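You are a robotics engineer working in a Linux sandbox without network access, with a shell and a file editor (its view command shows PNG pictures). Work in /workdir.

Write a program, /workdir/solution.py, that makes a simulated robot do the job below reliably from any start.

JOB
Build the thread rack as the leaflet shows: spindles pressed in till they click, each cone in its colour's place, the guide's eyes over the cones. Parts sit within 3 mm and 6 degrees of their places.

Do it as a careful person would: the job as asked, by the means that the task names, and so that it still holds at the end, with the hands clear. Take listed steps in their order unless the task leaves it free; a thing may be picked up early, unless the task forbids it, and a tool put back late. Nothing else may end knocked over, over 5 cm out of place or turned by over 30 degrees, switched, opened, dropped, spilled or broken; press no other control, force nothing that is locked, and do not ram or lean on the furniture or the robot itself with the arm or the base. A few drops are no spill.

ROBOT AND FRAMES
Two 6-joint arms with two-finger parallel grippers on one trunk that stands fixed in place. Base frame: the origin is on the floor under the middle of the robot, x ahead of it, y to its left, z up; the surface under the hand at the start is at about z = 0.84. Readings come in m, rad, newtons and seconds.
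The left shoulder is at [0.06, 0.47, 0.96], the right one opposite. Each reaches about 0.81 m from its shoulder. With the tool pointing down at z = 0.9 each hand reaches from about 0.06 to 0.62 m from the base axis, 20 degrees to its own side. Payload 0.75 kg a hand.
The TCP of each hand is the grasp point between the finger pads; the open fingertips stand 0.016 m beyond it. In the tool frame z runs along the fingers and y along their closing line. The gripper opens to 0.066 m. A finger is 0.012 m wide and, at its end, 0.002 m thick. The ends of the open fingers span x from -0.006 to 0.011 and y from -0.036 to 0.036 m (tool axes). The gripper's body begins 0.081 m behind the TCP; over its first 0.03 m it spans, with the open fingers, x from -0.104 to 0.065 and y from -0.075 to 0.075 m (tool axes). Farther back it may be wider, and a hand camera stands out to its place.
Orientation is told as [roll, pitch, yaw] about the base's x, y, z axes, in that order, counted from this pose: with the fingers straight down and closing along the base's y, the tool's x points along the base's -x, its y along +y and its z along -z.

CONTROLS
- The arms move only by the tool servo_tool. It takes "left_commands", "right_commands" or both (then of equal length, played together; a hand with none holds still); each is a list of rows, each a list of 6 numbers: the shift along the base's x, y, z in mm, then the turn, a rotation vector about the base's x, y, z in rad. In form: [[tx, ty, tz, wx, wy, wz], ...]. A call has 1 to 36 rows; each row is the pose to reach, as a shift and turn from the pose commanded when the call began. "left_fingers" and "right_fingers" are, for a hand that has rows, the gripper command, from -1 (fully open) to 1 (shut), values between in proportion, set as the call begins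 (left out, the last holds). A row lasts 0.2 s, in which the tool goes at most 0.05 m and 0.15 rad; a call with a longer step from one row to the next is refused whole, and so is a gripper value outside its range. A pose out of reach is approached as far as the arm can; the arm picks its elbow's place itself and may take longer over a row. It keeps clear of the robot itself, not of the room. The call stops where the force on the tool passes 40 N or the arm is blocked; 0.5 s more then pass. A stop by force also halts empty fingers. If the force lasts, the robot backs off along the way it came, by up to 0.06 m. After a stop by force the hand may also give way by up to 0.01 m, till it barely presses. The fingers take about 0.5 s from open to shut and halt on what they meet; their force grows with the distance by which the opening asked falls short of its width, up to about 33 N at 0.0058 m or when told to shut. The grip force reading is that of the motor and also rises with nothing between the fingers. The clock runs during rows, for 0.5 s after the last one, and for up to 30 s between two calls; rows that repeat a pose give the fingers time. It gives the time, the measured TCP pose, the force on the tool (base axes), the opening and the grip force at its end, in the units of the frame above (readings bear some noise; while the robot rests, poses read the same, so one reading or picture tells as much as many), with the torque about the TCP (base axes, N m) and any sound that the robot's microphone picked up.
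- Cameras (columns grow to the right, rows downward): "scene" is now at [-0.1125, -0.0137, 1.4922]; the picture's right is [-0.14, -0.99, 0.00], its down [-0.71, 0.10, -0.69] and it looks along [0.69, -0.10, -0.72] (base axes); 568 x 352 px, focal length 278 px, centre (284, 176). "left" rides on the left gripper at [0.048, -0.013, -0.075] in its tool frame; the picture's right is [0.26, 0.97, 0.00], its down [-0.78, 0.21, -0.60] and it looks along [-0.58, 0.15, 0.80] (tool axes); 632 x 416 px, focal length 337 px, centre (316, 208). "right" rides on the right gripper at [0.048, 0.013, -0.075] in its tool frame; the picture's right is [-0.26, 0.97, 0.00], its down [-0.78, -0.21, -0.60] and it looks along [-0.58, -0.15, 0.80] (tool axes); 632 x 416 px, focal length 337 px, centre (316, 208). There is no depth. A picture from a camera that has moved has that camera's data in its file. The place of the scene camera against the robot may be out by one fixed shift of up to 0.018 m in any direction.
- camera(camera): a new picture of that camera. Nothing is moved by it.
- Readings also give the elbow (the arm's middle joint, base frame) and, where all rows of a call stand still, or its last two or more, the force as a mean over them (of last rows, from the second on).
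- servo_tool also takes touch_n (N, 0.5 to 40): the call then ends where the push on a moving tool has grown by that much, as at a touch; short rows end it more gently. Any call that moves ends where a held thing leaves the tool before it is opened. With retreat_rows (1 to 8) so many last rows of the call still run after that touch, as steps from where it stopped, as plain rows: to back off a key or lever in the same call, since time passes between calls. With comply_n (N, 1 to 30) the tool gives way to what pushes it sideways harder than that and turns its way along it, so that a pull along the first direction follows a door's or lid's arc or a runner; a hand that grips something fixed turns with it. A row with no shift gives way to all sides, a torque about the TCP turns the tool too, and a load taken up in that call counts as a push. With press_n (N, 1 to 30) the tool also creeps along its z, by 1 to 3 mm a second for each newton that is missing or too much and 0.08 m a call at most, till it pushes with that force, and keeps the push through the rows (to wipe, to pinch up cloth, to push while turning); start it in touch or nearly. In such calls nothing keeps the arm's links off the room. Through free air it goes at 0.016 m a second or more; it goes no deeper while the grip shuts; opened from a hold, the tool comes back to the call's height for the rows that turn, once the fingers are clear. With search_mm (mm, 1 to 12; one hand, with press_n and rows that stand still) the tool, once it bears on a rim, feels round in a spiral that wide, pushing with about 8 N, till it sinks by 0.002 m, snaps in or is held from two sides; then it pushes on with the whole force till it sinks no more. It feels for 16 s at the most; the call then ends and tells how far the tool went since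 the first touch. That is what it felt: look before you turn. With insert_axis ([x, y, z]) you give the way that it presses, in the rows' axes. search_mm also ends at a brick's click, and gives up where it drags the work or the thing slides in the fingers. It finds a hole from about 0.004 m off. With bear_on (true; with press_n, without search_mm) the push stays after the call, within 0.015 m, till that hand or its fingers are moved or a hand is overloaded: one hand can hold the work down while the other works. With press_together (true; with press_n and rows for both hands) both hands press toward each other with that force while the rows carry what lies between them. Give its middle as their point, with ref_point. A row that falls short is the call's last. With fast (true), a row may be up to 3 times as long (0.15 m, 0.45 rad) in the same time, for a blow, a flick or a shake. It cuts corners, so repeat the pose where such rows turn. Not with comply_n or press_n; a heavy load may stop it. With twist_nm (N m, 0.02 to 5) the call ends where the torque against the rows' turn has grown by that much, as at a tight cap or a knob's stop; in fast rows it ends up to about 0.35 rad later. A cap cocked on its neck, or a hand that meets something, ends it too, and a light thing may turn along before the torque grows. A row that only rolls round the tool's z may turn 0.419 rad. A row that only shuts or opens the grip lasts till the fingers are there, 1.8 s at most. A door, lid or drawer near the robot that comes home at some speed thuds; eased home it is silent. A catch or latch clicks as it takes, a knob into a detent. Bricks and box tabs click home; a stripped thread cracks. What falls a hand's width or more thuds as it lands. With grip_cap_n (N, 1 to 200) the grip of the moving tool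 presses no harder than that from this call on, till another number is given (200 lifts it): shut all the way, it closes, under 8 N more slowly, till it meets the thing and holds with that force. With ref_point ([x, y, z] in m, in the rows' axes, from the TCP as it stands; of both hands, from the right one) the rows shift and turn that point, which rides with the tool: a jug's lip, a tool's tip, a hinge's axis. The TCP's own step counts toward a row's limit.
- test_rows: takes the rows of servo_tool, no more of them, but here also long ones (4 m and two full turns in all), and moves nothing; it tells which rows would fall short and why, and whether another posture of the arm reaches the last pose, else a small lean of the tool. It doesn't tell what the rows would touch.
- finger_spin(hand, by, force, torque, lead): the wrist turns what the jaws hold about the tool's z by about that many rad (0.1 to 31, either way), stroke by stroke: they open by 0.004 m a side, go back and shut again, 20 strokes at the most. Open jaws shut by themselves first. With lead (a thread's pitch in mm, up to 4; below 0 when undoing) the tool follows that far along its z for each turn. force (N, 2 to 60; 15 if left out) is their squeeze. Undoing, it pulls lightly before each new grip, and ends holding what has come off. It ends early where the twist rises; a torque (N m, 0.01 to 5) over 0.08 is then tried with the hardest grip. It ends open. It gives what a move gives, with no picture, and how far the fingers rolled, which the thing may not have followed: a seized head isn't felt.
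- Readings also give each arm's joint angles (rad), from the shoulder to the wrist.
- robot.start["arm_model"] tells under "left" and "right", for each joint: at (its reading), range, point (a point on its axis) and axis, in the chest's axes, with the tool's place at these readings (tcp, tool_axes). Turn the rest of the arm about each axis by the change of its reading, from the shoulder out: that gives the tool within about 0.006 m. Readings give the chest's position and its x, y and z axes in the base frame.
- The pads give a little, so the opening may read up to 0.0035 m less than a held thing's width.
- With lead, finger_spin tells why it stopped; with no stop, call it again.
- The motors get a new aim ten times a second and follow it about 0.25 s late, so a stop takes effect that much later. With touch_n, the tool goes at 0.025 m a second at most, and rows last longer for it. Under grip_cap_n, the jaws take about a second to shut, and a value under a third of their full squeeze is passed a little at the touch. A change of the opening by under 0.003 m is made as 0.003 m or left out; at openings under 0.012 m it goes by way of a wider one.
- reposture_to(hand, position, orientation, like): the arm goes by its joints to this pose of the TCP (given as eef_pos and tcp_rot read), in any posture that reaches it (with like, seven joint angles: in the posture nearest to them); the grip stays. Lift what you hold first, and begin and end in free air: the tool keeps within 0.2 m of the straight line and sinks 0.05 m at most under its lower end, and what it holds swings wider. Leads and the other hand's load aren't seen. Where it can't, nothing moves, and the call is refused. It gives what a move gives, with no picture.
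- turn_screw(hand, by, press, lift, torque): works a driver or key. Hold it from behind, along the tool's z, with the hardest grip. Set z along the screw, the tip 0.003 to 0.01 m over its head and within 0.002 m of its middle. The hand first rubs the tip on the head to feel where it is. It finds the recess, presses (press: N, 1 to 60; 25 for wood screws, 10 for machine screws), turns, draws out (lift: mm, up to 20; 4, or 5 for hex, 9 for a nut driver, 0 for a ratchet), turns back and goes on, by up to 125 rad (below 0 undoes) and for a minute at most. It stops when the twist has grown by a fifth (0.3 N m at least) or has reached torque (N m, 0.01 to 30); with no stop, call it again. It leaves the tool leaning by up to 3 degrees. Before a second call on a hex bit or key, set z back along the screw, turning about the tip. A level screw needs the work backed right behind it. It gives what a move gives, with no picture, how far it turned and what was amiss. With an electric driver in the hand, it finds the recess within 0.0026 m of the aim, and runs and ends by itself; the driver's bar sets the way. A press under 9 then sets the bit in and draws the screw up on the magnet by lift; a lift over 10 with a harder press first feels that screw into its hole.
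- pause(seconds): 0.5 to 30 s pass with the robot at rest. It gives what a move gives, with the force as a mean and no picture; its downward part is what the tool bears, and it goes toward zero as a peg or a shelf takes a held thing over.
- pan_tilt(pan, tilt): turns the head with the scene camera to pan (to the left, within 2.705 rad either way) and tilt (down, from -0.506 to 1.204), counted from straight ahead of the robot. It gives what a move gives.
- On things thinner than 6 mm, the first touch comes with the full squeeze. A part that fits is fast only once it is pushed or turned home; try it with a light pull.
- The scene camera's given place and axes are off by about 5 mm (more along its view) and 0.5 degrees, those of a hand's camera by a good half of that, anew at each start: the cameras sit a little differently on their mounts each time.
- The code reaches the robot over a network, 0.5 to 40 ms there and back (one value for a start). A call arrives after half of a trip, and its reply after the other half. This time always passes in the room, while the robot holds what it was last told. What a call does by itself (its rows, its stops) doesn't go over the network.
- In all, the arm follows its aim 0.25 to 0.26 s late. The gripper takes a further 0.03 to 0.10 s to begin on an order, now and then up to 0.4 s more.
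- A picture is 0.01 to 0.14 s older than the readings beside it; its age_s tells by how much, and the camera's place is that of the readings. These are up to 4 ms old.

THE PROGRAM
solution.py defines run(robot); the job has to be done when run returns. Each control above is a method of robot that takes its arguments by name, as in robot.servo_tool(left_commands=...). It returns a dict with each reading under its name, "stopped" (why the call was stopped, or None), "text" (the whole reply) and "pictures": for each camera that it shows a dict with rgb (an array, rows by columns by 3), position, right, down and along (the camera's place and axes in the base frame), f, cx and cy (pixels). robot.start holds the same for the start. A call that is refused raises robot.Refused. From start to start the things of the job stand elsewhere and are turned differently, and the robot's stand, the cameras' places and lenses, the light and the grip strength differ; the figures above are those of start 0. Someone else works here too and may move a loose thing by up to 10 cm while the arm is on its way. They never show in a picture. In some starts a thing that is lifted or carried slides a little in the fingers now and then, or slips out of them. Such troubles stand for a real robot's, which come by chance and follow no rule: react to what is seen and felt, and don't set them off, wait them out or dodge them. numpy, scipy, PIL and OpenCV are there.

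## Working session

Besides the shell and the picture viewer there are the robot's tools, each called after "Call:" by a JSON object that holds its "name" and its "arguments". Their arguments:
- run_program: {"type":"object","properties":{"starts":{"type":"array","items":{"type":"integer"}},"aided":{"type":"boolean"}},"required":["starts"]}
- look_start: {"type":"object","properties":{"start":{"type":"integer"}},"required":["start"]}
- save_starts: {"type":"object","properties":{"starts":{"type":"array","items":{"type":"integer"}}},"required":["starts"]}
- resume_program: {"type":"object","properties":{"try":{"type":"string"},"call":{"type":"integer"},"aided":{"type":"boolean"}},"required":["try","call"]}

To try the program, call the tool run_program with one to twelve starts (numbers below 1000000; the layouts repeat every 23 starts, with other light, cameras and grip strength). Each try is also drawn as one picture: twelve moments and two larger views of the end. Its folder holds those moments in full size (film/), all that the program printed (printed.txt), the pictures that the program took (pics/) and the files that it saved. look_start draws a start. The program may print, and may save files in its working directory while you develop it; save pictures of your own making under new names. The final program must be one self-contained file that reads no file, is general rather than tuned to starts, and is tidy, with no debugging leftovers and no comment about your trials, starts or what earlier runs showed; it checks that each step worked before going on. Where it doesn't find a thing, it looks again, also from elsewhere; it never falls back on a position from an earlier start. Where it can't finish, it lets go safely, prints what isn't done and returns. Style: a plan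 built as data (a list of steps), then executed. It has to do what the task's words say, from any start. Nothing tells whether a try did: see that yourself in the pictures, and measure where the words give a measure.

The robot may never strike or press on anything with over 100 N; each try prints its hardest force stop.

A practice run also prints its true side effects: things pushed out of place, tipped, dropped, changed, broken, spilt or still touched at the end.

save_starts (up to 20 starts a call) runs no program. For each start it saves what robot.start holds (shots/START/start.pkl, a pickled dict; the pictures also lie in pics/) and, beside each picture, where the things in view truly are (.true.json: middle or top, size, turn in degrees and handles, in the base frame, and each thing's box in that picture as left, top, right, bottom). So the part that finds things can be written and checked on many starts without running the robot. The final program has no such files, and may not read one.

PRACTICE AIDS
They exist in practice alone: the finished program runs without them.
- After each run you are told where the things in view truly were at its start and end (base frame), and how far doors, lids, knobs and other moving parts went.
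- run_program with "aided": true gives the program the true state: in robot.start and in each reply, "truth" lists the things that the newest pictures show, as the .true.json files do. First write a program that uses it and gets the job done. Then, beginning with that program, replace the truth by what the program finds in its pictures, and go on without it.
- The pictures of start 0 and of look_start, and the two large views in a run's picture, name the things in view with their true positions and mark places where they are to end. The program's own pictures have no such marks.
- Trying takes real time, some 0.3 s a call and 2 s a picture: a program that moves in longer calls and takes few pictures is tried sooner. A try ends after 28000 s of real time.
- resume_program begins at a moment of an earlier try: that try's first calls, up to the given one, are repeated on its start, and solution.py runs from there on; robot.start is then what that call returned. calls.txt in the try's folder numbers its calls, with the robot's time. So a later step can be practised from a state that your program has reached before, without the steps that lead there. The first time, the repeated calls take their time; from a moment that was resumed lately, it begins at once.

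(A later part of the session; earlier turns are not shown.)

```bash
cd /workdir && cat src/e_vision.py src/g_cell.py
```

```text
# ---------------------------------------------------------------------------
# Seeing: the edges of the shapes are fitted to the edges in a picture
# ---------------------------------------------------------------------------
GAMMA = 2.2
DIRECTIONS = 12


@dataclasses.dataclass(frozen=True)
class Tint:
    """A colour as logarithms of red to green, blue to green, and brightness to that of the mat."""
    mean: tuple
    spread: tuple


MAT_TINT = Tint((-0.28, 0.01, 0.0), (0.08, 0.08, 9.0))


def vivid(image):
    grey = image.mean(2, keepdims=True)
    return grey + 1.5 * (image - grey)


@dataclasses.dataclass
class Trace:
    """The part of a body's contour that a camera should see, in the body's own axes."""
    points: np.ndarray
    directions: np.ndarray
    weights: np.ndarray


class View:
    """One picture and the camera that took it."""

    def __init__(self, picture, camera, arm):
        self.camera, self.arm, self.focal, self.sights = camera, arm, picture["f"], {}
        self.centre = np.array([picture["cx"], picture["cy"]]) - 0.5
        self.rgb = np.asarray(picture["rgb"], np.float32)
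        self.size = np.array(self.rgb.shape[1::-1])
        self.light = cv2.GaussianBlur(vivid((self.rgb / 255) ** GAMMA), (0, 0), 0.6)

    def project(self, points):
        local = apply(inverse(self.camera.pose), points)
        return self.centre + self.focal * local[..., :2] / np.maximum(local[..., 2:], 1e-3)

    def shows(self, pixels):
        return ((pixels > 4) & (pixels < self.size - 5)).all(-1)

    def point_at(self, pixels, height):
        """Where the rays of these pixels meet a level plane."""
        eye = self.camera.pose
        rays = (np.asarray(pixels) - self.centre) / self.focal @ eye[:3, :2].T + eye[:3, Z]
        return eye[:3, 3] + rays * (height - eye[Z, 3]) / np.minimum(rays[..., Z:], -1e-3)

    def rates(self, points):
        """Pixels of some points, their depth, and how the pixels move with a shift and turn of the points."""
        eye = self.camera.pose
        local = apply(inverse(eye), points)
        depth = np.maximum(local[:, Z:], 1e-3)
        slopes = local[:, :2] / depth
        by_shift = (eye[:3, :2].T - slopes[..., None] * eye[:3, Z]) * (self.focal / depth)[..., None]
        by_turn = np.cross(points[:, None], by_shift)
        return self.centre + self.focal * slopes, depth[:, 0], np.concatenate([by_shift, by_turn], -1)

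    def lay_out(self, trace, where):
        """Pixels, their normals, depths and rates for a trace at a pose."""
        pixels, depth, rates = self.rates(apply(where, trace.points))
        along = unit(np.einsum("nij,nj->ni", rates[..., :3], trace.directions @ where[:3, :3].T))
        return pixels, np.c_[-along[:, 1], along[:, 0]], depth, rates

    def trace(self, shape, where, blockers):
        """Works out which edges of a shape show; blockers are (shape, pose, margin)."""
        eye = self.camera.pose[:3, 3]
        points, directions, lines = shape.contour(apply(inverse(where), eye))
        pixels, normals, depth, _ = self.lay_out(Trace(points, directions, None), where)
        shown = np.flatnonzero(self.shows(pixels) & (depth > 0.02))
        for other, place, margin in [(shape, where, -0.05 * MM)] + blockers:
            if len(shown):
                back = inverse(place)
                shown = shown[~other.hides(apply(back @ where, points[shown]), apply(back, eye), margin)]
        shown = shown[np.unique(np.c_[lines[shown], pixels[shown] // 2], axis=0, return_index=True)[1]]
        pixels, normals, lines = pixels[shown], normals[shown], lines[shown]
        apart = pixels[:, None] - pixels
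        blurred_together = ((norm(apart) < 12) & (np.abs((apart * normals[:, None]).sum(-1)) < 2.5)
                            & (lines[:, None] != lines) & (np.abs(normals @ normals.T) > 0.9)).any(1)
        weights = np.minimum(1, 5 / np.bincount(lines)[lines]) * np.where(blurred_together, 0.15, 1)
        return Trace(points[shown], directions[shown], weights)

    def nearest_edges(self, pixels, normals, reach):
        """For each point, the offset of the likeliest edge along its normal, and how clear that edge is."""
        half = int(max(3, 2.5 * reach)) * 2 + 2
        steps = np.arange(-half, half + 1) / 2
        sideways = np.c_[normals[:, 1], -normals[:, 0]]
        profile = 0
        for aside in (-1, 0, 1):
            grid = ((pixels + aside * sideways)[:, None] + steps[:, None] * normals[:, None]).astype(np.float32)
            profile = profile + cv2.remap(self.light, grid, None, cv2.INTER_CUBIC, borderMode=cv2.BORDER_REPLICATE) / 3
        slope = norm(profile[:, 2:] - profile[:, :-2])
        before, here, after, steps = slope[:, :-2], slope[:, 1:-1], slope[:, 2:], steps[2:-2]
        level = np.maximum(profile[:, 2:-2].mean(-1), 0.004)
        strength = here * 255 / GAMMA * level ** (1 / GAMMA - 1)
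        score = np.where((here >= before) & (here > after), strength / (strength + 12), 0)
        best = np.arange(len(pixels)), (score * np.exp(-0.5 * (steps / reach) ** 2)).argmax(1)
        bend = np.minimum(before[best] - 2 * here[best] + after[best], -1e-9)
        offsets = steps[best[1]] + 0.5 * np.clip(0.5 * (before[best] - after[best]) / bend, -0.5, 0.5)
        return offsets, (score[best] > 0) * strength[best] ** 2 / (strength[best] ** 2 + 36)

    def support(self, trace, where):
        """The share of a trace that lies on edges of the picture."""
        if len(trace.points) == 0:
            return 0.0
        offsets, clear = self.nearest_edges(*self.lay_out(trace, where)[:2], 1.5)
        return float(np.mean(np.minimum(1, 1.5 * clear) * np.exp(-0.5 * (offsets / 0.8) ** 2)))

    def edge_maps(self):
        """How much each pixel looks like an edge, for each direction of the edge's normal."""
        image = cv2.GaussianBlur(vivid(self.rgb), (0, 0), 1.0)
        dx, dy = cv2.Sobel(image, -1, 1, 0) / 8, cv2.Sobel(image, -1, 0, 1) / 8
        xx, xy, yy = (dx * dx).sum(2), (dx * dy).sum(2), (dy * dy).sum(2)
        angles = np.arange(DIRECTIONS, dtype=np.float32)[:, None, None] * math.pi / DIRECTIONS
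        slopes = np.sqrt(np.abs((xx + yy) / 2 + (xx - yy) / 2 * np.cos(2 * angles) + xy * np.sin(2 * angles)))
        excess = np.maximum(slopes - np.roll(slopes, DIRECTIONS // 2, 0), 0)
        return excess / (excess + 3)

    def slide(self, pixels, normals, reach, slack=0):
        """Slides a contour over the picture: the best few (score, shift) within reach."""
        rim = reach + slack
        total, chosen = 0, np.unique(np.linspace(0, len(pixels) - 1, 90).astype(int))
        kinds = np.round(np.arctan2(normals[:, 1], normals[:, 0]) * DIRECTIONS / math.pi).astype(int) % DIRECTIONS
        for pixel, kind in zip(pixels[chosen], kinds[chosen]):
            window = cv2.getRectSubPix(self.edge_maps[kind], (2 * rim + 1,) * 2, tuple(pixel))
            total = total + (cv2.dilate(window, np.ones((2 * slack + 1,) * 2)) if slack else window)
        total = cv2.GaussianBlur(total / len(chosen), (0, 0), 0.5 + slack / 2)
        total -= np.median(total)
        rows, columns = np.nonzero(total == cv2.dilate(total, np.ones((5, 5))))
        return [(float(total[rows[i], columns[i]]), np.array([columns[i], rows[i]]) - rim)
                for i in np.argsort(-total[rows, columns])[:4]]

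    def tints(self):
        red, green, blue = np.moveaxis(np.log(cv2.GaussianBlur(self.rgb, (0, 0), 0.8) + 8), 2, 0)
        tints = np.dstack([red - green, blue - green, (red + green + blue) / 3])
        mat = norm((tints - MAT_TINT.mean) / MAT_TINT.spread) < 1.5
        tints[..., 2] -= np.median(tints[mat, 2]) if mat.mean() > 0.02 else np.percentile(tints[..., 2], 90) - 1
        return tints

    def likeness(self, tint, rows=slice(None), columns=slice(None)):
        return np.exp(-0.5 * (((self.tints[rows, columns] - tint.mean) / tint.spread) ** 2).sum(-1)).astype(np.float32)

    def tinted(self, kind, where):
        """How well the picture's colours suit a thing of this kind at this pose."""
        core = np.vstack([0.6 * s.corners + 0.4 * s.corners.mean(0) for s in kind.shape.solids[kind.coloured]])
        pixels = self.project(apply(where, core))
        columns, rows = pixels[self.shows(pixels)].round().astype(int).T
        return float(self.likeness(kind.tint, rows, columns).sum() / len(pixels))

    def sees(self, body):
        support, count = self.sights.get(body, (0, 0))
        return support > 0.4 and count >= 15

    def misses(self, body):
        support, count = self.sights.get(body, (0, 0))
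        return support < 0.4 and count >= 30


def rough_shifts(view, traces):
    """Finds roughly where each body's contour lies, so that the shifts of all agree with the belief."""
    belief, eye_sway = view.camera.belief, view.camera.sway()
    entries = []
    for body, trace in traces.items():
        if len(trace.points) < 12 or body.shape is BOARD:
            continue
        pixels, normals, _, rates = view.lay_out(trace, body.pose)
        sway, middle = body.sway() - eye_sway, rates.mean(0)
        cov = sway @ belief.cov @ sway.T
        doubt = math.sqrt(np.trace(middle @ cov @ middle.T))
        warp = math.sqrt(np.einsum("nij,jk,nik->", rates - middle, cov, rates - middle) / len(rates))
        peaks = view.slide(pixels, normals, int(np.clip(3 * doubt + 3, 6, 80)), int(min(warp / 1.5, 4)))
        worth = 40 * min(1.0, len(pixels) / 40)
        entries.append((body, middle @ sway, 1.5 + warp / 2, [(worth * (s - 0.12), at) for s, at in peaks]))
    if not entries:
        return {}
    entries.sort(key=lambda entry: -entry[3][0][0])
    rates = np.vstack([entry[1] for entry in entries])
    cov = rates @ belief.cov @ rates.T + np.diag(np.repeat([entry[2] ** 2 for entry in entries], 2))
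    beam = [(0.0, {})]
    for i, entry in enumerate(entries):
        beam += [(gain + worth, {**shifts, i: at}) for gain, shifts in beam for worth, at in entry[3] if worth > 0]

        def cost(guess):
            rows = [2 * k + axis for k in guess[1] for axis in (0, 1)]
            shifts = np.ravel(list(guess[1].values()))
            return shifts @ np.linalg.solve(cov[np.ix_(rows, rows)], shifts) / 2 - guess[0]

        beam = sorted(beam, key=cost)[:8]
    return {entries[i][0]: at for i, at in beam[0][1].items()}


def fit_edges(view, tracer, bodies, shifts):
    """Moves the belief till the bodies' edges lie on the picture's; returns the information gained."""
    belief = view.camera.belief
    before, count = belief.value.copy(), len(belief.value)
    for stage, reach in enumerate((None, 4, 3, 2, 1.5, 1.2, 1, 1)):
        if stage in (0, 1, 4):
            traces = tracer(bodies)
        information, pull, eye_sway = np.zeros((count, count)), np.zeros(count), view.camera.sway()
        for body, trace in traces.items():
            if len(trace.points) < 4 or (reach is None and body not in shifts):
                continue
            pixels, normals, depth, rates = view.lay_out(trace, body.pose)
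            if reach is None:
                offsets, weights = normals @ shifts[body], np.full(len(pixels), 1.5 / len(pixels))
            else:
                offsets, clear = view.nearest_edges(pixels, normals, reach)
                noise = (0.4 * reach) ** 2 + (0.3 * MM * view.focal / depth) ** 2
                weights = trace.weights * clear / (1 + (offsets / (0.5 * reach)) ** 2) / noise
            rows, sway = np.einsum("ni,nij->nj", normals, rates), body.sway() - eye_sway
            information += sway.T @ (rows.T * weights @ rows) @ sway
            pull += sway.T @ (rows.T @ (weights * offsets))
        gain = np.linalg.solve(np.eye(count) + belief.cov @ information, belief.cov)
        belief.value = before + gain @ (pull + information @ (belief.value - before))
    return (gain + gain.T) / 2


def observe(view, bodies, blockers, fresh=()):
    """Refines the belief from one picture, in which the fresh bodies have just been found.
    Returns (support, points in view) for each body."""
    belief = view.camera.belief

    def tracer(chosen):
        placed = [(body, (body.shape, body.pose, body.rim)) for body in bodies]
        return {body: view.trace(body.shape, body.pose, blockers + [b for other, b in placed if other is not body])
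                for body in chosen}

    before = belief.value.copy()
    shifts = rough_shifts(view, tracer([body for body in bodies if body not in fresh]))
    shifts.update({body: np.zeros(2) for body in fresh})
    chosen = [body for body in bodies if body in shifts or body.shape is BOARD]
    for _ in range(2):
        belief.value = before.copy()
        cov = fit_edges(view, tracer, chosen, shifts)
        sights = {body: (view.support(trace, body.pose), len(trace.points)) for body, trace in tracer(bodies).items()}
        agreeing = [body for body in bodies if sights[body][0] > 0.25 and sights[body][1] >= 6]
        if set(agreeing) == set(chosen):
            break
        chosen = agreeing
    belief.cov = cov
    return sights


# ---------------------------------------------------------------------------
# The work cell: what stands where, and how the arms get about in it
# ---------------------------------------------------------------------------
TRAVEL_ROOM = 22 * MM
PARKED = np.array([0.3, -0.5, 1.65])


class Thing(Body):
    def __init__(self, belief, name, kind):
        super().__init__(belief, name, kind.shape)
        self.kind, self.confirmed = kind, False


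@functools.cache
def hand_skin(side, width):
    """Points all over a hand whose fingers stand this many millimetres apart."""
    finger = np.vstack([s.skin(spacing * MM) for s, spacing in zip(FINGERS[1].solids, (5, 11, 14))])
    finger[:, Y] += width * MM / 2
    body = [s.skin(14 * MM) for s in PALM.solids + CAMERA_CASES[side].solids]
    return np.vstack([finger, finger * [1, -1, 1], *body])


def clearance(arm, q, width, obstacles, load=None):
    """Least distance from the obstacles for each set of joint angles; load is (shape, pose in the tool)."""
    q = np.atleast_2d(q)
    tools, _, joints = links(arm.shoulder, q + arm.bend(q))
    skin = hand_skin(arm.side, round(width / MM))
    margins = np.minimum(0.07 * norm(skin[:, [X, Z]] - [0.004, 0.016]), 0.008)
    if load:
        skin = np.vstack([skin, apply(load[1], load[0].skin)])
        margins = np.pad(margins, (0, len(skin) - len(margins)))
    hand = skin @ np.swapaxes(tools[:, :3, :3], 1, 2) + tools[:, None, :3, 3]
    room = norm(hand[:, ::8, :2] - arm.shoulder[:2]).min(1) - 0.12
    limb_radii = np.array([ball.solids[0].r for ball in LIMB_BALLS[2:]]) + 0.008
    for points, sizes in ((hand, margins), (LIMB_WEIGHTS[2:] @ joints, limb_radii)):
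        low, high = points.min(1), points.max(1)
        for shape, where in obstacles:
            corners, rim = apply(where, shape.corners), 0.03 + sizes.max()
            box = corners.min(0) - rim, corners.max(0) + rim
            near = np.flatnonzero(((high > box[0]) & (low < box[1])).all(1))
            i, k = np.nonzero(((points[near] > box[0]) & (points[near] < box[1])).all(2))
            if len(i):
                np.minimum.at(room, near[i], shape.distance(apply(inverse(where), points[near[i], k])) - sizes[k])
    return np.minimum(room, 0.03)


def joint_path(arm, corners):
    """Joint angles, a row apart, along straight legs, slow at both ends."""
    fine = np.vstack([corners[:1]] + [np.linspace(a, b, 41)[1:] for a, b in zip(corners, corners[1:])])
    places = links(arm.shoulder, fine)[0][:, :3, 3]
    reach, spin = (0.026, 0.09) if arm.held else (0.034, 0.115)
    rows = np.maximum(norm(np.diff(places, axis=0)) / reach, norm(np.diff(fine, axis=0)) / spin)
    rows = np.r_[0, np.cumsum(rows + 1e-9)]
    ramp = np.arange(1, int(rows[-1]) + 5)
    pace = np.cumsum(np.minimum(1, np.minimum(ramp, ramp[::-1]) / 4))
    return np.array([np.interp(pace / pace[-1] * rows[-1], rows, joint) for joint in fine.T]).T


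class Cell:
    def __init__(self, robot):
        self.robot, self.belief = robot, Belief()
        self.arms = [Arm(robot, self.belief, name) for name in SIDES]
        self.arms[0].partner, self.arms[1].partner = self.arms[::-1]
        self.things, self.furniture = [], [(TABLE_TOP, pose((0.4, 0, BOARD_TOP)))]
        self.board = self.add("board", Kind(BOARD, floor=True))
        self.dice = np.random.default_rng(0)

    def add(self, name, kind):
        self.things.append(Thing(self.belief, name, kind))
        return self.things[-1]

    @property
    def located(self):
        return [thing for thing in self.things if thing.known]

    def obstacles(self, *without):
        return self.furniture + [(thing.shape, thing.pose) for thing in self.located if thing not in without]

    def detours(self, arm, start, goal):
        """Sets of joint angles to pass through on a way, the plainest first."""
        def raised(q, height):
            return np.clip(arm.angles_for(lifted(arm.tool(q), height)), LOWEST, HIGHEST)

        def drawn_back(q, angle):
            return np.clip(q + [0, -angle, 0.6 * angle, 0, 0, 0], LOWEST, HIGHEST)

        yield []
        for height in (0.03, 0.07, 0.12, 0.2):
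            yield [raised((start + goal) / 2, height)]
            yield [raised(start, height), raised(goal, height)]
            yield [drawn_back(start, 3 * height), drawn_back(goal, 3 * height)]
        for _ in range(60):
            vias = [drawn_back(raised(q, self.dice.uniform(0, 0.1)), self.dice.uniform(0, 0.8)) for q in (start, goal)]
            yield [np.clip(q + self.dice.normal(0, 0.12, 6), LOWEST, HIGHEST) for q in vias]

    def route(self, arm, goal, width):
        """A path with room to spare all the way, or None."""
        obstacles = self.obstacles(arm.held) + arm.partner.solids()
        load = arm.held and (arm.held.shape, inverse(arm.pose) @ arm.held.pose)
        ends = clearance(arm, [arm.q, goal], width, obstacles, load)
        if ends[1] < -1 * MM:
            return None
        for vias in self.detours(arm, arm.q, goal):
            path = joint_path(arm, [arm.q, *vias, goal])
            places = links(arm.shoulder, np.vstack([arm.q, path]))[0][:, :3, 3]
            gone = np.cumsum(norm(np.diff(places, axis=0)))
            needed = np.minimum(TRAVEL_ROOM, np.minimum(ends[0] + 0.15 * gone, ends[1] + 0.15 * (gone[-1] - gone)))
            if (clearance(arm, path, width, obstacles, load) > needed - 2.5 * MM).all():
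                return path
        return None

    def travel(self, arm, goal, opening=None):
        """Takes an arm to these joint angles, after the other arm has made way if need be."""
        width = max(arm.width, opening or 0)
        path = self.route(arm, goal, width)
        if path is None and not arm.partner.held and self.park(arm.partner):
            path = self.route(arm, goal, width)
        if path is None:
            raise Trouble(f"the {arm.name} arm has no free way")
        arm.follow(path, opening)

    def park(self, arm):
        """Draws an arm back to its own side. Tells whether it had to move."""
        goal = np.r_[PARKED * [arm.side, 1, 1], np.clip(arm.q[3], -0.6, 0.6), 1.0, arm.q[5]]
        if norm(goal[:3] - arm.q[:3]) < 0.1:
            return False
        path = self.route(arm, np.clip(goal, LOWEST, HIGHEST), arm.width)
        if path is None:
            raise Trouble(f"the {arm.name} arm has no free way back")
        arm.follow(path)
        return True

    def make_way(self, arm, q, width):
        """Parks the other arm if it is idle and near where this one is about to work."""
        if not arm.partner.held and clearance(arm, q, width, arm.partner.solids()).min() < 20 * MM:
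            self.park(arm.partner)
```

```bash
cd /workdir && cat src/h_lookout.py src/i_kinds.py src/j_planner.py
```

```text
# ---------------------------------------------------------------------------
# Looking round the cell, and finding things in it
# ---------------------------------------------------------------------------
FOUND_RATINGS = (0.65, 0.45)
SEARCH_AREA = np.array([[0.2, -0.85], [0.8, 0.65]])


class Lookout(Cell):
    def __init__(self, robot):
        super().__init__(robot)
        self.head = Body(self.belief, "scene")
        self.fingers = [finger for arm in self.arms for finger in arm.fingers.values()]

    def blockers(self, view, *without):
        """All that may hide things in a view, as (shape, pose, margin)."""
        limbs = [(*solid, 8 * MM) for arm in self.arms if arm is not view.arm for solid in arm.solids()[:-2]]
        return limbs + [(b.shape, b.pose, b.rim) for b in self.located + self.fingers if b not in without]

    def snapshot(self, arm):
        camera = arm.camera if arm else self.head
        picture = self.robot.camera(camera=camera.name)["pictures"][camera.name]
        if camera.offset is None:
            axes = Rotation.from_matrix(np.c_[picture["right"], picture["down"], picture["along"]]).as_matrix()
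            camera.put(pose(picture["position"], axes), doubts(10, 0.5))
        return View(picture, camera, arm)

    def study(self, view, bodies, fresh=()):
        """Fits bodies to a picture; view.sights tells how well each was seen."""
        view.sights.update(observe(view, bodies, self.blockers(view, *bodies), fresh))
        for thing in self.located:
            thing.confirmed |= bool(view.arm) and view.sees(thing)

    def look(self, arm=None):
        """Takes a picture with a hand's camera or, with no arm, the head's, and brings the belief up to it."""
        view = self.snapshot(arm)
        self.study(view, self.located + (self.fingers if arm else []))
        for thing in self.located:
            if thing.parent is None and thing.kind.stances and view.misses(thing):
                thing.offset = None
        self.seek(view)
        return view

    def vantage(self, arm, points, distances, steepness, obstacles):
        """Joint angles from which a hand's camera sees most of these points, at about this angle from above."""
        target, mount = points.mean(0), inverse(arm.pose) @ arm.camera.pose
        outward = heading(target - arm.shoulder)
        tools = []
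        for distance, aside, tilt in itertools.product(distances, range(-75, 76, 15), range(5, 111, 10)):
            axes = grip_axes(outward + aside * DEG, tilt * DEG)
            tools.append(pose(target - axes @ apply(mount, unit([0, -0.22, 1]) * distance), axes))
        tools = np.array(tools)
        q = arm.angles_for(tools)
        tools, q = tools[joint_room(q) > 0.05], q[joint_room(q) > 0.05]
        eyes = tools @ mount
        sight = target - eyes[:, :3, 3]
        cost = (np.abs(np.arccos(-unit(sight)[:, Z]) - steepness) + 4 * np.abs(norm(sight) - distances[0])
                + 0.08 * norm(q - arm.q))
        best = np.argsort(cost)[:120]
        if len(best):
            best = best[clearance(arm, q[best], WIDEST, obstacles) > TRAVEL_ROOM - 2 * MM][:30]
        for i in best:
            local = apply(inverse(eyes[i]), points)
            hidden = (np.abs(local[:, :2]) > local[:, 2:] * [0.88, 0.56]).any(1)
            for shape, where in obstacles + arm.solids(q[i], WIDEST)[-2:]:
                back = inverse(where)
                hidden |= shape.hides(apply(back, points), apply(back, eyes[i, :3, 3]), 0)
            cost[i] += 3 * hidden.mean()
        return q[min(best, key=cost.__getitem__)] if len(best) else None

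    def inspect(self, arm, spot, steepness=0.2):
        """Looks at a spot with a hand's camera, if the hand can get there."""
        q = self.vantage(arm, np.atleast_2d(spot), (0.3, 0.24, 0.36), steepness, self.obstacles())
        if q is not None:
            self.travel(arm, q, WIDEST)
            self.look(arm)

    def find_board(self, view):
        """Locates the board by its mat."""
        xs, ys = (np.arange(*ends, 4 * MM) for ends in SEARCH_AREA.T)
        ground = np.dstack([*np.meshgrid(xs, ys, indexing="ij"), np.full((len(xs), len(ys)), BOARD_TOP)])
        mat = cv2.remap(view.likeness(MAT_TINT), view.project(ground).astype(np.float32), None, cv2.INTER_LINEAR) > 0.2
        labels, count = ndimage.label(ndimage.binary_opening(ndimage.binary_closing(mat, iterations=2), iterations=2))
        for label in range(1, count + 1):
            centre, sides, angle = cv2.minAreaRect((ground[labels == label, :2] / MM).astype(np.float32))
            if norm(np.sort(sides) * MM - 2 * BOARD_HALF) < 0.06:
                yaw = wrap(angle * DEG + (sides[0] > sides[1]) * math.pi / 2, math.pi)
                where = pose([*np.array(centre) * MM, BOARD_TOP], rot(Z, yaw))
                self.board.put(where, doubts((50, 50, 0.2), (0.05, 0.05, 3)))
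                return True
        return False

    def resting(self, shape, rotation, spot):
        """How a shape rests with its middle over a spot, and the doubts of that pose."""
        board = self.board.pose
        local = apply(inverse(board), [*spot[:2], 0])[:2]
        axis = np.argmax(np.abs(local) - BOARD_HALF)
        outside, outward = abs(local[axis]) - BOARD_HALF[axis], board[:3, axis] * np.sign(local[axis])
        corners = (shape.corners - shape.middle) @ rotation.T
        reach, height = -(corners @ outward).min(), BOARD_TOP if outside < 0 else TABLE
        if 0 < outside < reach - 2 * MM:
            tip = turn(np.cross(UP, outward) * math.atan2(BOARD_TOP - TABLE, reach + outside))
            rotation, corners = tip @ rotation, corners @ tip.T
        where = pose([*spot[:2], height - corners[:, Z].min()] - rotation @ shape.middle, rotation)
        on_edge = -8 * MM < outside < reach + 6 * MM
        return where, doubts((8, 8, 4), (12, 12, 10)) if on_edge else doubts((8, 8, 0.3), (0.3, 0.3, 10))

    def seeds(self, view, kind):
        """Pixels at which a thing of this kind may be: they have its colour and nothing known explains them."""
        likeness = view.likeness(kind.tint)
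        rows, columns = np.indices(likeness.shape)
        ground = view.point_at(np.dstack([columns, rows]), BOARD_TOP + kind.anchor[Z])
        local = apply(inverse(self.board.pose), ground)[..., :2]
        likeness *= ((local > kind.area[0]) & (local < kind.area[1])).all(2)
        rows, columns = np.nonzero(likeness > 0.05)
        for shape, where, margin in self.blockers(view, self.board):
            back = inverse(where)
            hidden = shape.hides(apply(back, ground[rows, columns]), apply(back, view.camera.pose[:3, 3]),
                                 margin + 2 * MM)
            likeness[rows[hidden], columns[hidden]] = 0
        radius = view.focal * kind.girth / 2 / (view.camera.pose[Z, 3] - BOARD_TOP)
        likeness = cv2.GaussianBlur(likeness, (0, 0), max(0.5 * radius, 0.8))
        found = []
        while len(found) < 7 and likeness.max() > 0.15:
            found.append(np.unravel_index(likeness.argmax(), likeness.shape)[::-1])
            cv2.circle(likeness, tuple(map(int, found[-1])), int(2 * radius + 4), 0, -1)
        return found

    def guesses(self, view, kind):
        """(rating, pose, doubts) for a thing of this kind at each seed, the best first."""
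        shape, found = kind.shape, []
        own_fingers = [(*solid, 1 * MM) for solid in view.arm.solids()[-2:]] if view.arm else []

        def placed(pixel, rotation):
            height = BOARD_TOP + kind.anchor[Z]
            for _ in range(2):
                middle = view.point_at(pixel, height) + rotation @ (shape.middle - kind.anchor)
                where, deviations = self.resting(shape, rotation, middle)
                height = apply(where, kind.anchor)[Z]
            return where, deviations

        for seed in self.seeds(view, kind):
            rated = []
            for rotation in kind.stances:
                where, _ = placed(seed, rotation)
                pixels, normals, depth, _ = view.lay_out(view.trace(shape, where, own_fingers), where)
                if len(pixels) >= 12:
                    score, shift = view.slide(pixels, normals, int(0.7 * view.focal * shape.size / depth.mean()) + 2)[0]
                    where, deviations = placed(seed + shift, rotation)
                    rated.append((score * kind.plausibility(view, where), where, deviations))
            found += sorted(rated, key=lambda guess: -guess[0])[:3]
        return sorted(found, key=lambda guess: -guess[0])

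    def try_guess(self, view, thing, where, deviations):
        """Fits a thing from a guessed pose and rates the fit; the belief is left as it was."""
        value, cov, blockers = self.belief.value.copy(), self.belief.cov.copy(), self.blockers(view)
        self.belief.cov[:] = 0
        thing.put(where, deviations, about=pose(apply(where, thing.shape.middle)))
        support, count = observe(view, [thing], blockers, [thing])[thing]
        where, thing.offset = thing.pose, None
        self.belief.value, self.belief.cov = value, cov
        return support * thing.kind.plausibility(view, where) * min(1, count / 25), where

    def seek(self, view):
        """Seeks all lost things in a picture, first the plain ones, which may hide part of the others."""
        kinds = dict.fromkeys(thing.kind for thing in self.things if thing.kind.stances)
        for needed, kind in itertools.product(FOUND_RATINGS, kinds):
            missing = [thing for thing in self.things if thing.kind is kind and thing.offset is None]
            if not missing:
                continue
            tried = [(*self.try_guess(view, missing[0], where, deviations), deviations)
                     for _, where, deviations in self.guesses(view, kind)[:2 * len(missing) + 3]]
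            for rating, where, deviations in sorted(tried, key=lambda guess: -guess[0]):
                skin = apply(where, kind.shape.skin)
                overlap = min(t.shape.distance(apply(inverse(t.pose), skin)).min() for t in self.located)
                if missing and rating > needed and overlap > -8 * MM:
                    thing = missing.pop(0)
                    thing.put(where, deviations * [4, 4, 1, 1, 1, 1], about=pose(apply(where, kind.shape.middle)))
                    thing.confirmed = False
                    self.study(view, [thing], [thing])


# ---------------------------------------------------------------------------
# The kinds of things: how they look, rest and are gripped
# ---------------------------------------------------------------------------
TIP_MIDDLE = 4.5


@dataclasses.dataclass(frozen=True)
class Grip:
    """A way to grip a thing, in mm and degrees: the point `pinch` (x, z) of the tool goes to the thing's `spot`."""
    spot: tuple
    pinch: tuple
    tilts: range
    best_tilt: float
    width: float
    opening: float
    gives: bool = False


@dataclasses.dataclass(frozen=True)
class Hold:
    """The tool's pose in a thing's own axes."""
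    pose: np.ndarray
    grip: Grip
    cost: float


@dataclasses.dataclass(frozen=True, eq=False)
class Kind:
    shape: Shape
    grips: tuple = ()
    symmetry: int = 36
    tint: Tint = None
    girth: float = 0.0
    stances: tuple = ()
    coloured: slice = dataclasses.field(default_factory=lambda: slice(None))
    area: np.ndarray = dataclasses.field(default_factory=lambda: TABLE_AREA)
    floor: bool = False

    def anchor(self):
        return np.vstack([solid.corners for solid in self.shape.solids[self.coloured]]).mean(0)

    def turns(self):
        """The turns about its own z that leave the thing as it is."""
        return np.array([pose(rotation=rot(Z, 2 * math.pi * i / self.symmetry)) for i in range(self.symmetry)])

    def holds(self):
        holds = []
        for grip in self.grips:
            for tilt, camera_below in itertools.product(grip.tilts, (False, True)):
                axes = grip_axes(0, tilt * DEG) @ rot(Z, math.pi * camera_below)
                pinch = [2 * TIP_MIDDLE - grip.pinch[0] if camera_below else grip.pinch[0], 0, grip.pinch[1]]
                holds.append(Hold(pose((grip.spot - axes @ pinch) * MM, axes), grip,
                                  abs(tilt - grip.best_tilt) / 40 + 1.5 * camera_below))
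        return holds

    def plausibility(self, view, where):
        return min(1, 1.6 * view.tinted(self, where)) * (1 if lean(where) < 45 * DEG else 0.85)


def turned(tilt, headings):
    return tuple(rot(Z, a * DEG) @ rot(Y, tilt * DEG) for a in headings)


UPRIGHT = turned(0, [0])
ALL_ROUND = range(0, 360, 15)
BLACK = Tint((-0.07, 0.07, -0.7), (0.13, 0.1, 0.35))
GREY = Tint((-0.09, 0.08, 0.52), (0.08, 0.07, 0.2))
CREAM = Tint((-0.02, -0.04, 0.92), (0.1, 0.1, 0.25))
THREADS = {"red": Tint((0.93, 0.04, -0.2), (0.3, 0.2, 0.5)), "yellow": Tint((0.17, -0.85, 0.3), (0.2, 0.35, 0.6)),
           "blue": Tint((-0.34, 0.6, 0.0), (0.2, 0.2, 0.6))}

BASE_KIND = Kind(BASE, (), 1, CREAM, 0.11, turned(0, range(-48, 49, 6)), slice(1), np.outer([-0.9, 0.9], BOARD_HALF),
                 floor=True)
SPINDLE_KIND = Kind(SPINDLE, (Grip((0, 0, 72), (3.5, 5), range(30, 71, 5), 45, 10, 32),))
PAD_KIND = Kind(PAD, (Grip((0, 0, 5.5), (1.5, 12), range(0, 61, 5), 25, 55.8, 66),), 36, GREY, 0.05, UPRIGHT)
HOLDER_KIND = Kind(HOLDER, (Grip((0, 0, 21), (3, 9), range(0, 91, 6), 30, 33, 56),), 36, BLACK, 0.034,
                   UPRIGHT + turned(97, ALL_ROUND))
CONE_KINDS = {colour: Kind(CONE, (Grip((0, 0, 62), (3.5, 6), range(30, 91, 5), 50, 45, 66),), 36, tint, 0.045,
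                           UPRIGHT + turned(95.7, ALL_ROUND), slice(1, 2)) for colour, tint in THREADS.items()}
MAST_KIND = Kind(MAST, tuple(Grip((0, 0, z), (3.5, 4), range(45, 96, 5), 70, 12, 34, gives=z < 150)
                             for z in (185, 170, 105, 90)), 4)
GUIDE_KIND = Kind(GUIDE, (Grip((2, 0, 13.5), (-0.5, 15.4), range(20, 56, 5), 45, 21.4, 40),
                          Grip((3, 0, 16.5), (-0.5, 15.4), range(60, 96, 5), 70, 21.4, 40)),
                  1, BLACK, 0.018, turned(0, range(-90, 91, 6)), slice(2))
# ---------------------------------------------------------------------------
# Choosing arms and grips that take a thing from where it is to its seat
# ---------------------------------------------------------------------------
STANDOFF = 55 * MM
HOVER = 20 * MM
DETOUR_COST = 5.0


def backed(tool, distance=STANDOFF):
    return tool @ pose((0, 0, -distance))


@dataclasses.dataclass(frozen=True)
class Seat:
    """A thing's place in the axes of its host, how far it slides down to it, and how well it must be aimed."""
    host: Thing
    offset: np.ndarray
    depth: float
    play: float = 1.4 * MM

    @property
    def pose(self):
        return self.host.pose @ self.offset


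class Station:
    """A pose at which an arm grips or lets go of a thing, and what each hold costs there.
    The fingers may come close to the ground, but keep away from the other obstacles."""

    def __init__(self, arm, kind, holds, where, rise, ground, others):
        self.arm, self.holds, self.where, self.rise, self.others, self.known = arm, holds, where, rise, others, {}
        self.ground = ground + [(kind.shape, where)]
        self.tools = tools = where @ kind.turns @ np.array([hold.pose for hold in holds])[:, None]
        self.q = q = arm.angles_for([tools, backed(tools, STANDOFF / 2.5), backed(tools), pose(UP * rise) @ tools])
        room, sweep = joint_room(q).min(0), np.abs(q - q[0]).max((0, -1))
        self.costs = (6 * np.maximum(0.3 - room, 0) + 4 * np.abs(tools[..., Z, Y]) + sweep
                      + 0.25 * np.abs(q[0, ..., 3]) + 0.1 * np.abs(q[0, ..., 5]))
        self.costs[(room < 0.04) | (sweep > 1.1)] = np.inf
        self.bounds = self.costs.min(1)

    def best(self, index):
        """Cost and tool pose of the best way round to use a hold."""
        if index not in self.known:
            usable = np.argsort(self.costs[index])[:max(1, np.isfinite(self.costs[index]).sum())]
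            q, opening = self.q[:, index, usable], self.holds[index].grip.opening * MM
            low = clearance(self.arm, q[:3].reshape(-1, 6), opening, self.ground).reshape(3, -1).min(0)
            room = clearance(self.arm, q.reshape(-1, 6), opening, self.others).reshape(4, -1).min(0)
            costs = self.costs[index, usable] + 200 * np.maximum(15 * MM - room, 0) + 500 * np.maximum(1 * MM - low, 0)
            costs[(low < -1 * MM) | (room < 2 * MM)] = np.inf
            self.known[index] = costs.min(), self.tools[index, usable[costs.argmin()]]
        return self.known[index]


@dataclasses.dataclass
class Leg:
    """One arm carries a thing from one station to the next."""
    cost: float
    source: Station
    target: Station
    index: int

    @property
    def arm(self):
        return self.source.arm

    @property
    def hold(self):
        return self.source.holds[self.index]


def cheapest_leg(source, target, gives=False):
    own = np.array([hold.cost if hold.grip.gives == gives else np.inf for hold in source.holds])
    bounds, best = own + source.bounds + target.bounds, Leg(np.inf, source, target, 0)
    for index in np.argsort(bounds):
        if bounds[index] >= best.cost:
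            break
        cost = own[index] + source.best(index)[0]
        if cost < best.cost and cost + target.best(index)[0] < best.cost:
            best = Leg(cost + target.best(index)[0], source, target, index)
    return best


def cost_of(legs):
    return sum(leg.cost for leg in legs) + DETOUR_COST * (len(legs) - 1)


class Planner(Lookout):
    def station(self, arm, thing, where, rise, holds=None, extra=()):
        floors = [other for other in self.located if other.kind.floor]
        ground = self.furniture[:1] + [(floor.shape, floor.pose) for floor in floors]
        others = self.obstacles(thing, *floors)[1:] + list(extra)
        return Station(arm, thing.kind, holds or thing.kind.holds, where, rise, ground, others)

    def free_spots(self, thing):
        """Upright poses on the mat with room round them, those best in reach of both arms first."""
        grid = itertools.product(np.arange(-0.125, 0.12, 0.02), np.arange(-0.3, 0.31, 0.02), [0])
        spots = apply(self.board.pose, list(grid))
        points = (spots[:, None] + thinned(thing.shape.skin, 15 * MM)).reshape(-1, 3)
        room = np.min([other.shape.distance(apply(inverse(other.pose), points)).reshape(len(spots), -1).min(1)
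                       for other in self.located if other not in (thing, self.board)], axis=0)
        reach = np.max([norm(spots[:, :2] - arm.shoulder[:2]) for arm in self.arms], axis=0)
        order = np.argsort(reach + 3 * np.maximum(30 * MM - room, 0))
        return [pose(spots[i]) for i in order if room[i] > 10 * MM]

    def relays(self, thing, sources, targets):
        """Ways on which the thing is set down and gripped anew."""
        for spot in self.free_spots(thing)[:12:2]:
            middles = [self.station(arm, thing, spot, HOVER) for arm in self.arms]
            yield [min(map(cheapest_leg, sources, middles), key=lambda leg: leg.cost),
                   min(map(cheapest_leg, middles, targets), key=lambda leg: leg.cost)]

    def handovers(self, thing, sources, targets):
        """Ways on which one hand passes the thing to the other in the air."""
        for x, y, yaw in itertools.product((0.36, 0.44), (-0.06, 0.06), (-45, 0, 45)):
            meeting = pose((x, y, 1.03 - thing.shape.height / 4), rot(Z, yaw * DEG))
            for source, target in zip(sources, targets[::-1]):
                giver = source.arm
                first = cheapest_leg(source, self.station(giver, thing, meeting, 0), gives=True)
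                if first.cost < np.inf:
                    q = giver.angles_for(first.target.best(first.index)[1])
                    taken = self.station(target.arm, thing, meeting, 0, extra=giver.solids(q, first.hold.grip.opening * MM))
                    yield [first, cheapest_leg(taken, target)]

    def plan_legs(self, thing, seat):
        """The cheapest way to take a thing to its seat."""
        giver = thing.parent if thing.parent in self.arms else None
        arms = [giver.partner] if giver else self.arms
        rise = 0 if giver else HOVER + (thing.parent.shape.height if thing.parent else 10 * MM)
        sources = [self.station(arm, thing, thing.pose, rise, extra=giver.solids() if giver else ()) for arm in arms]
        targets = [self.station(arm, thing, seat.pose, seat.depth + HOVER) for arm in arms]
        ways = [[leg] for leg in map(cheapest_leg, sources, targets)]
        if not giver and min(map(cost_of, ways)) > DETOUR_COST + 2:
            in_the_air = any(grip.gives for grip in thing.kind.grips)
            ways += (self.handovers if in_the_air else self.relays)(thing, sources, targets)
        return min(ways, key=cost_of)
```

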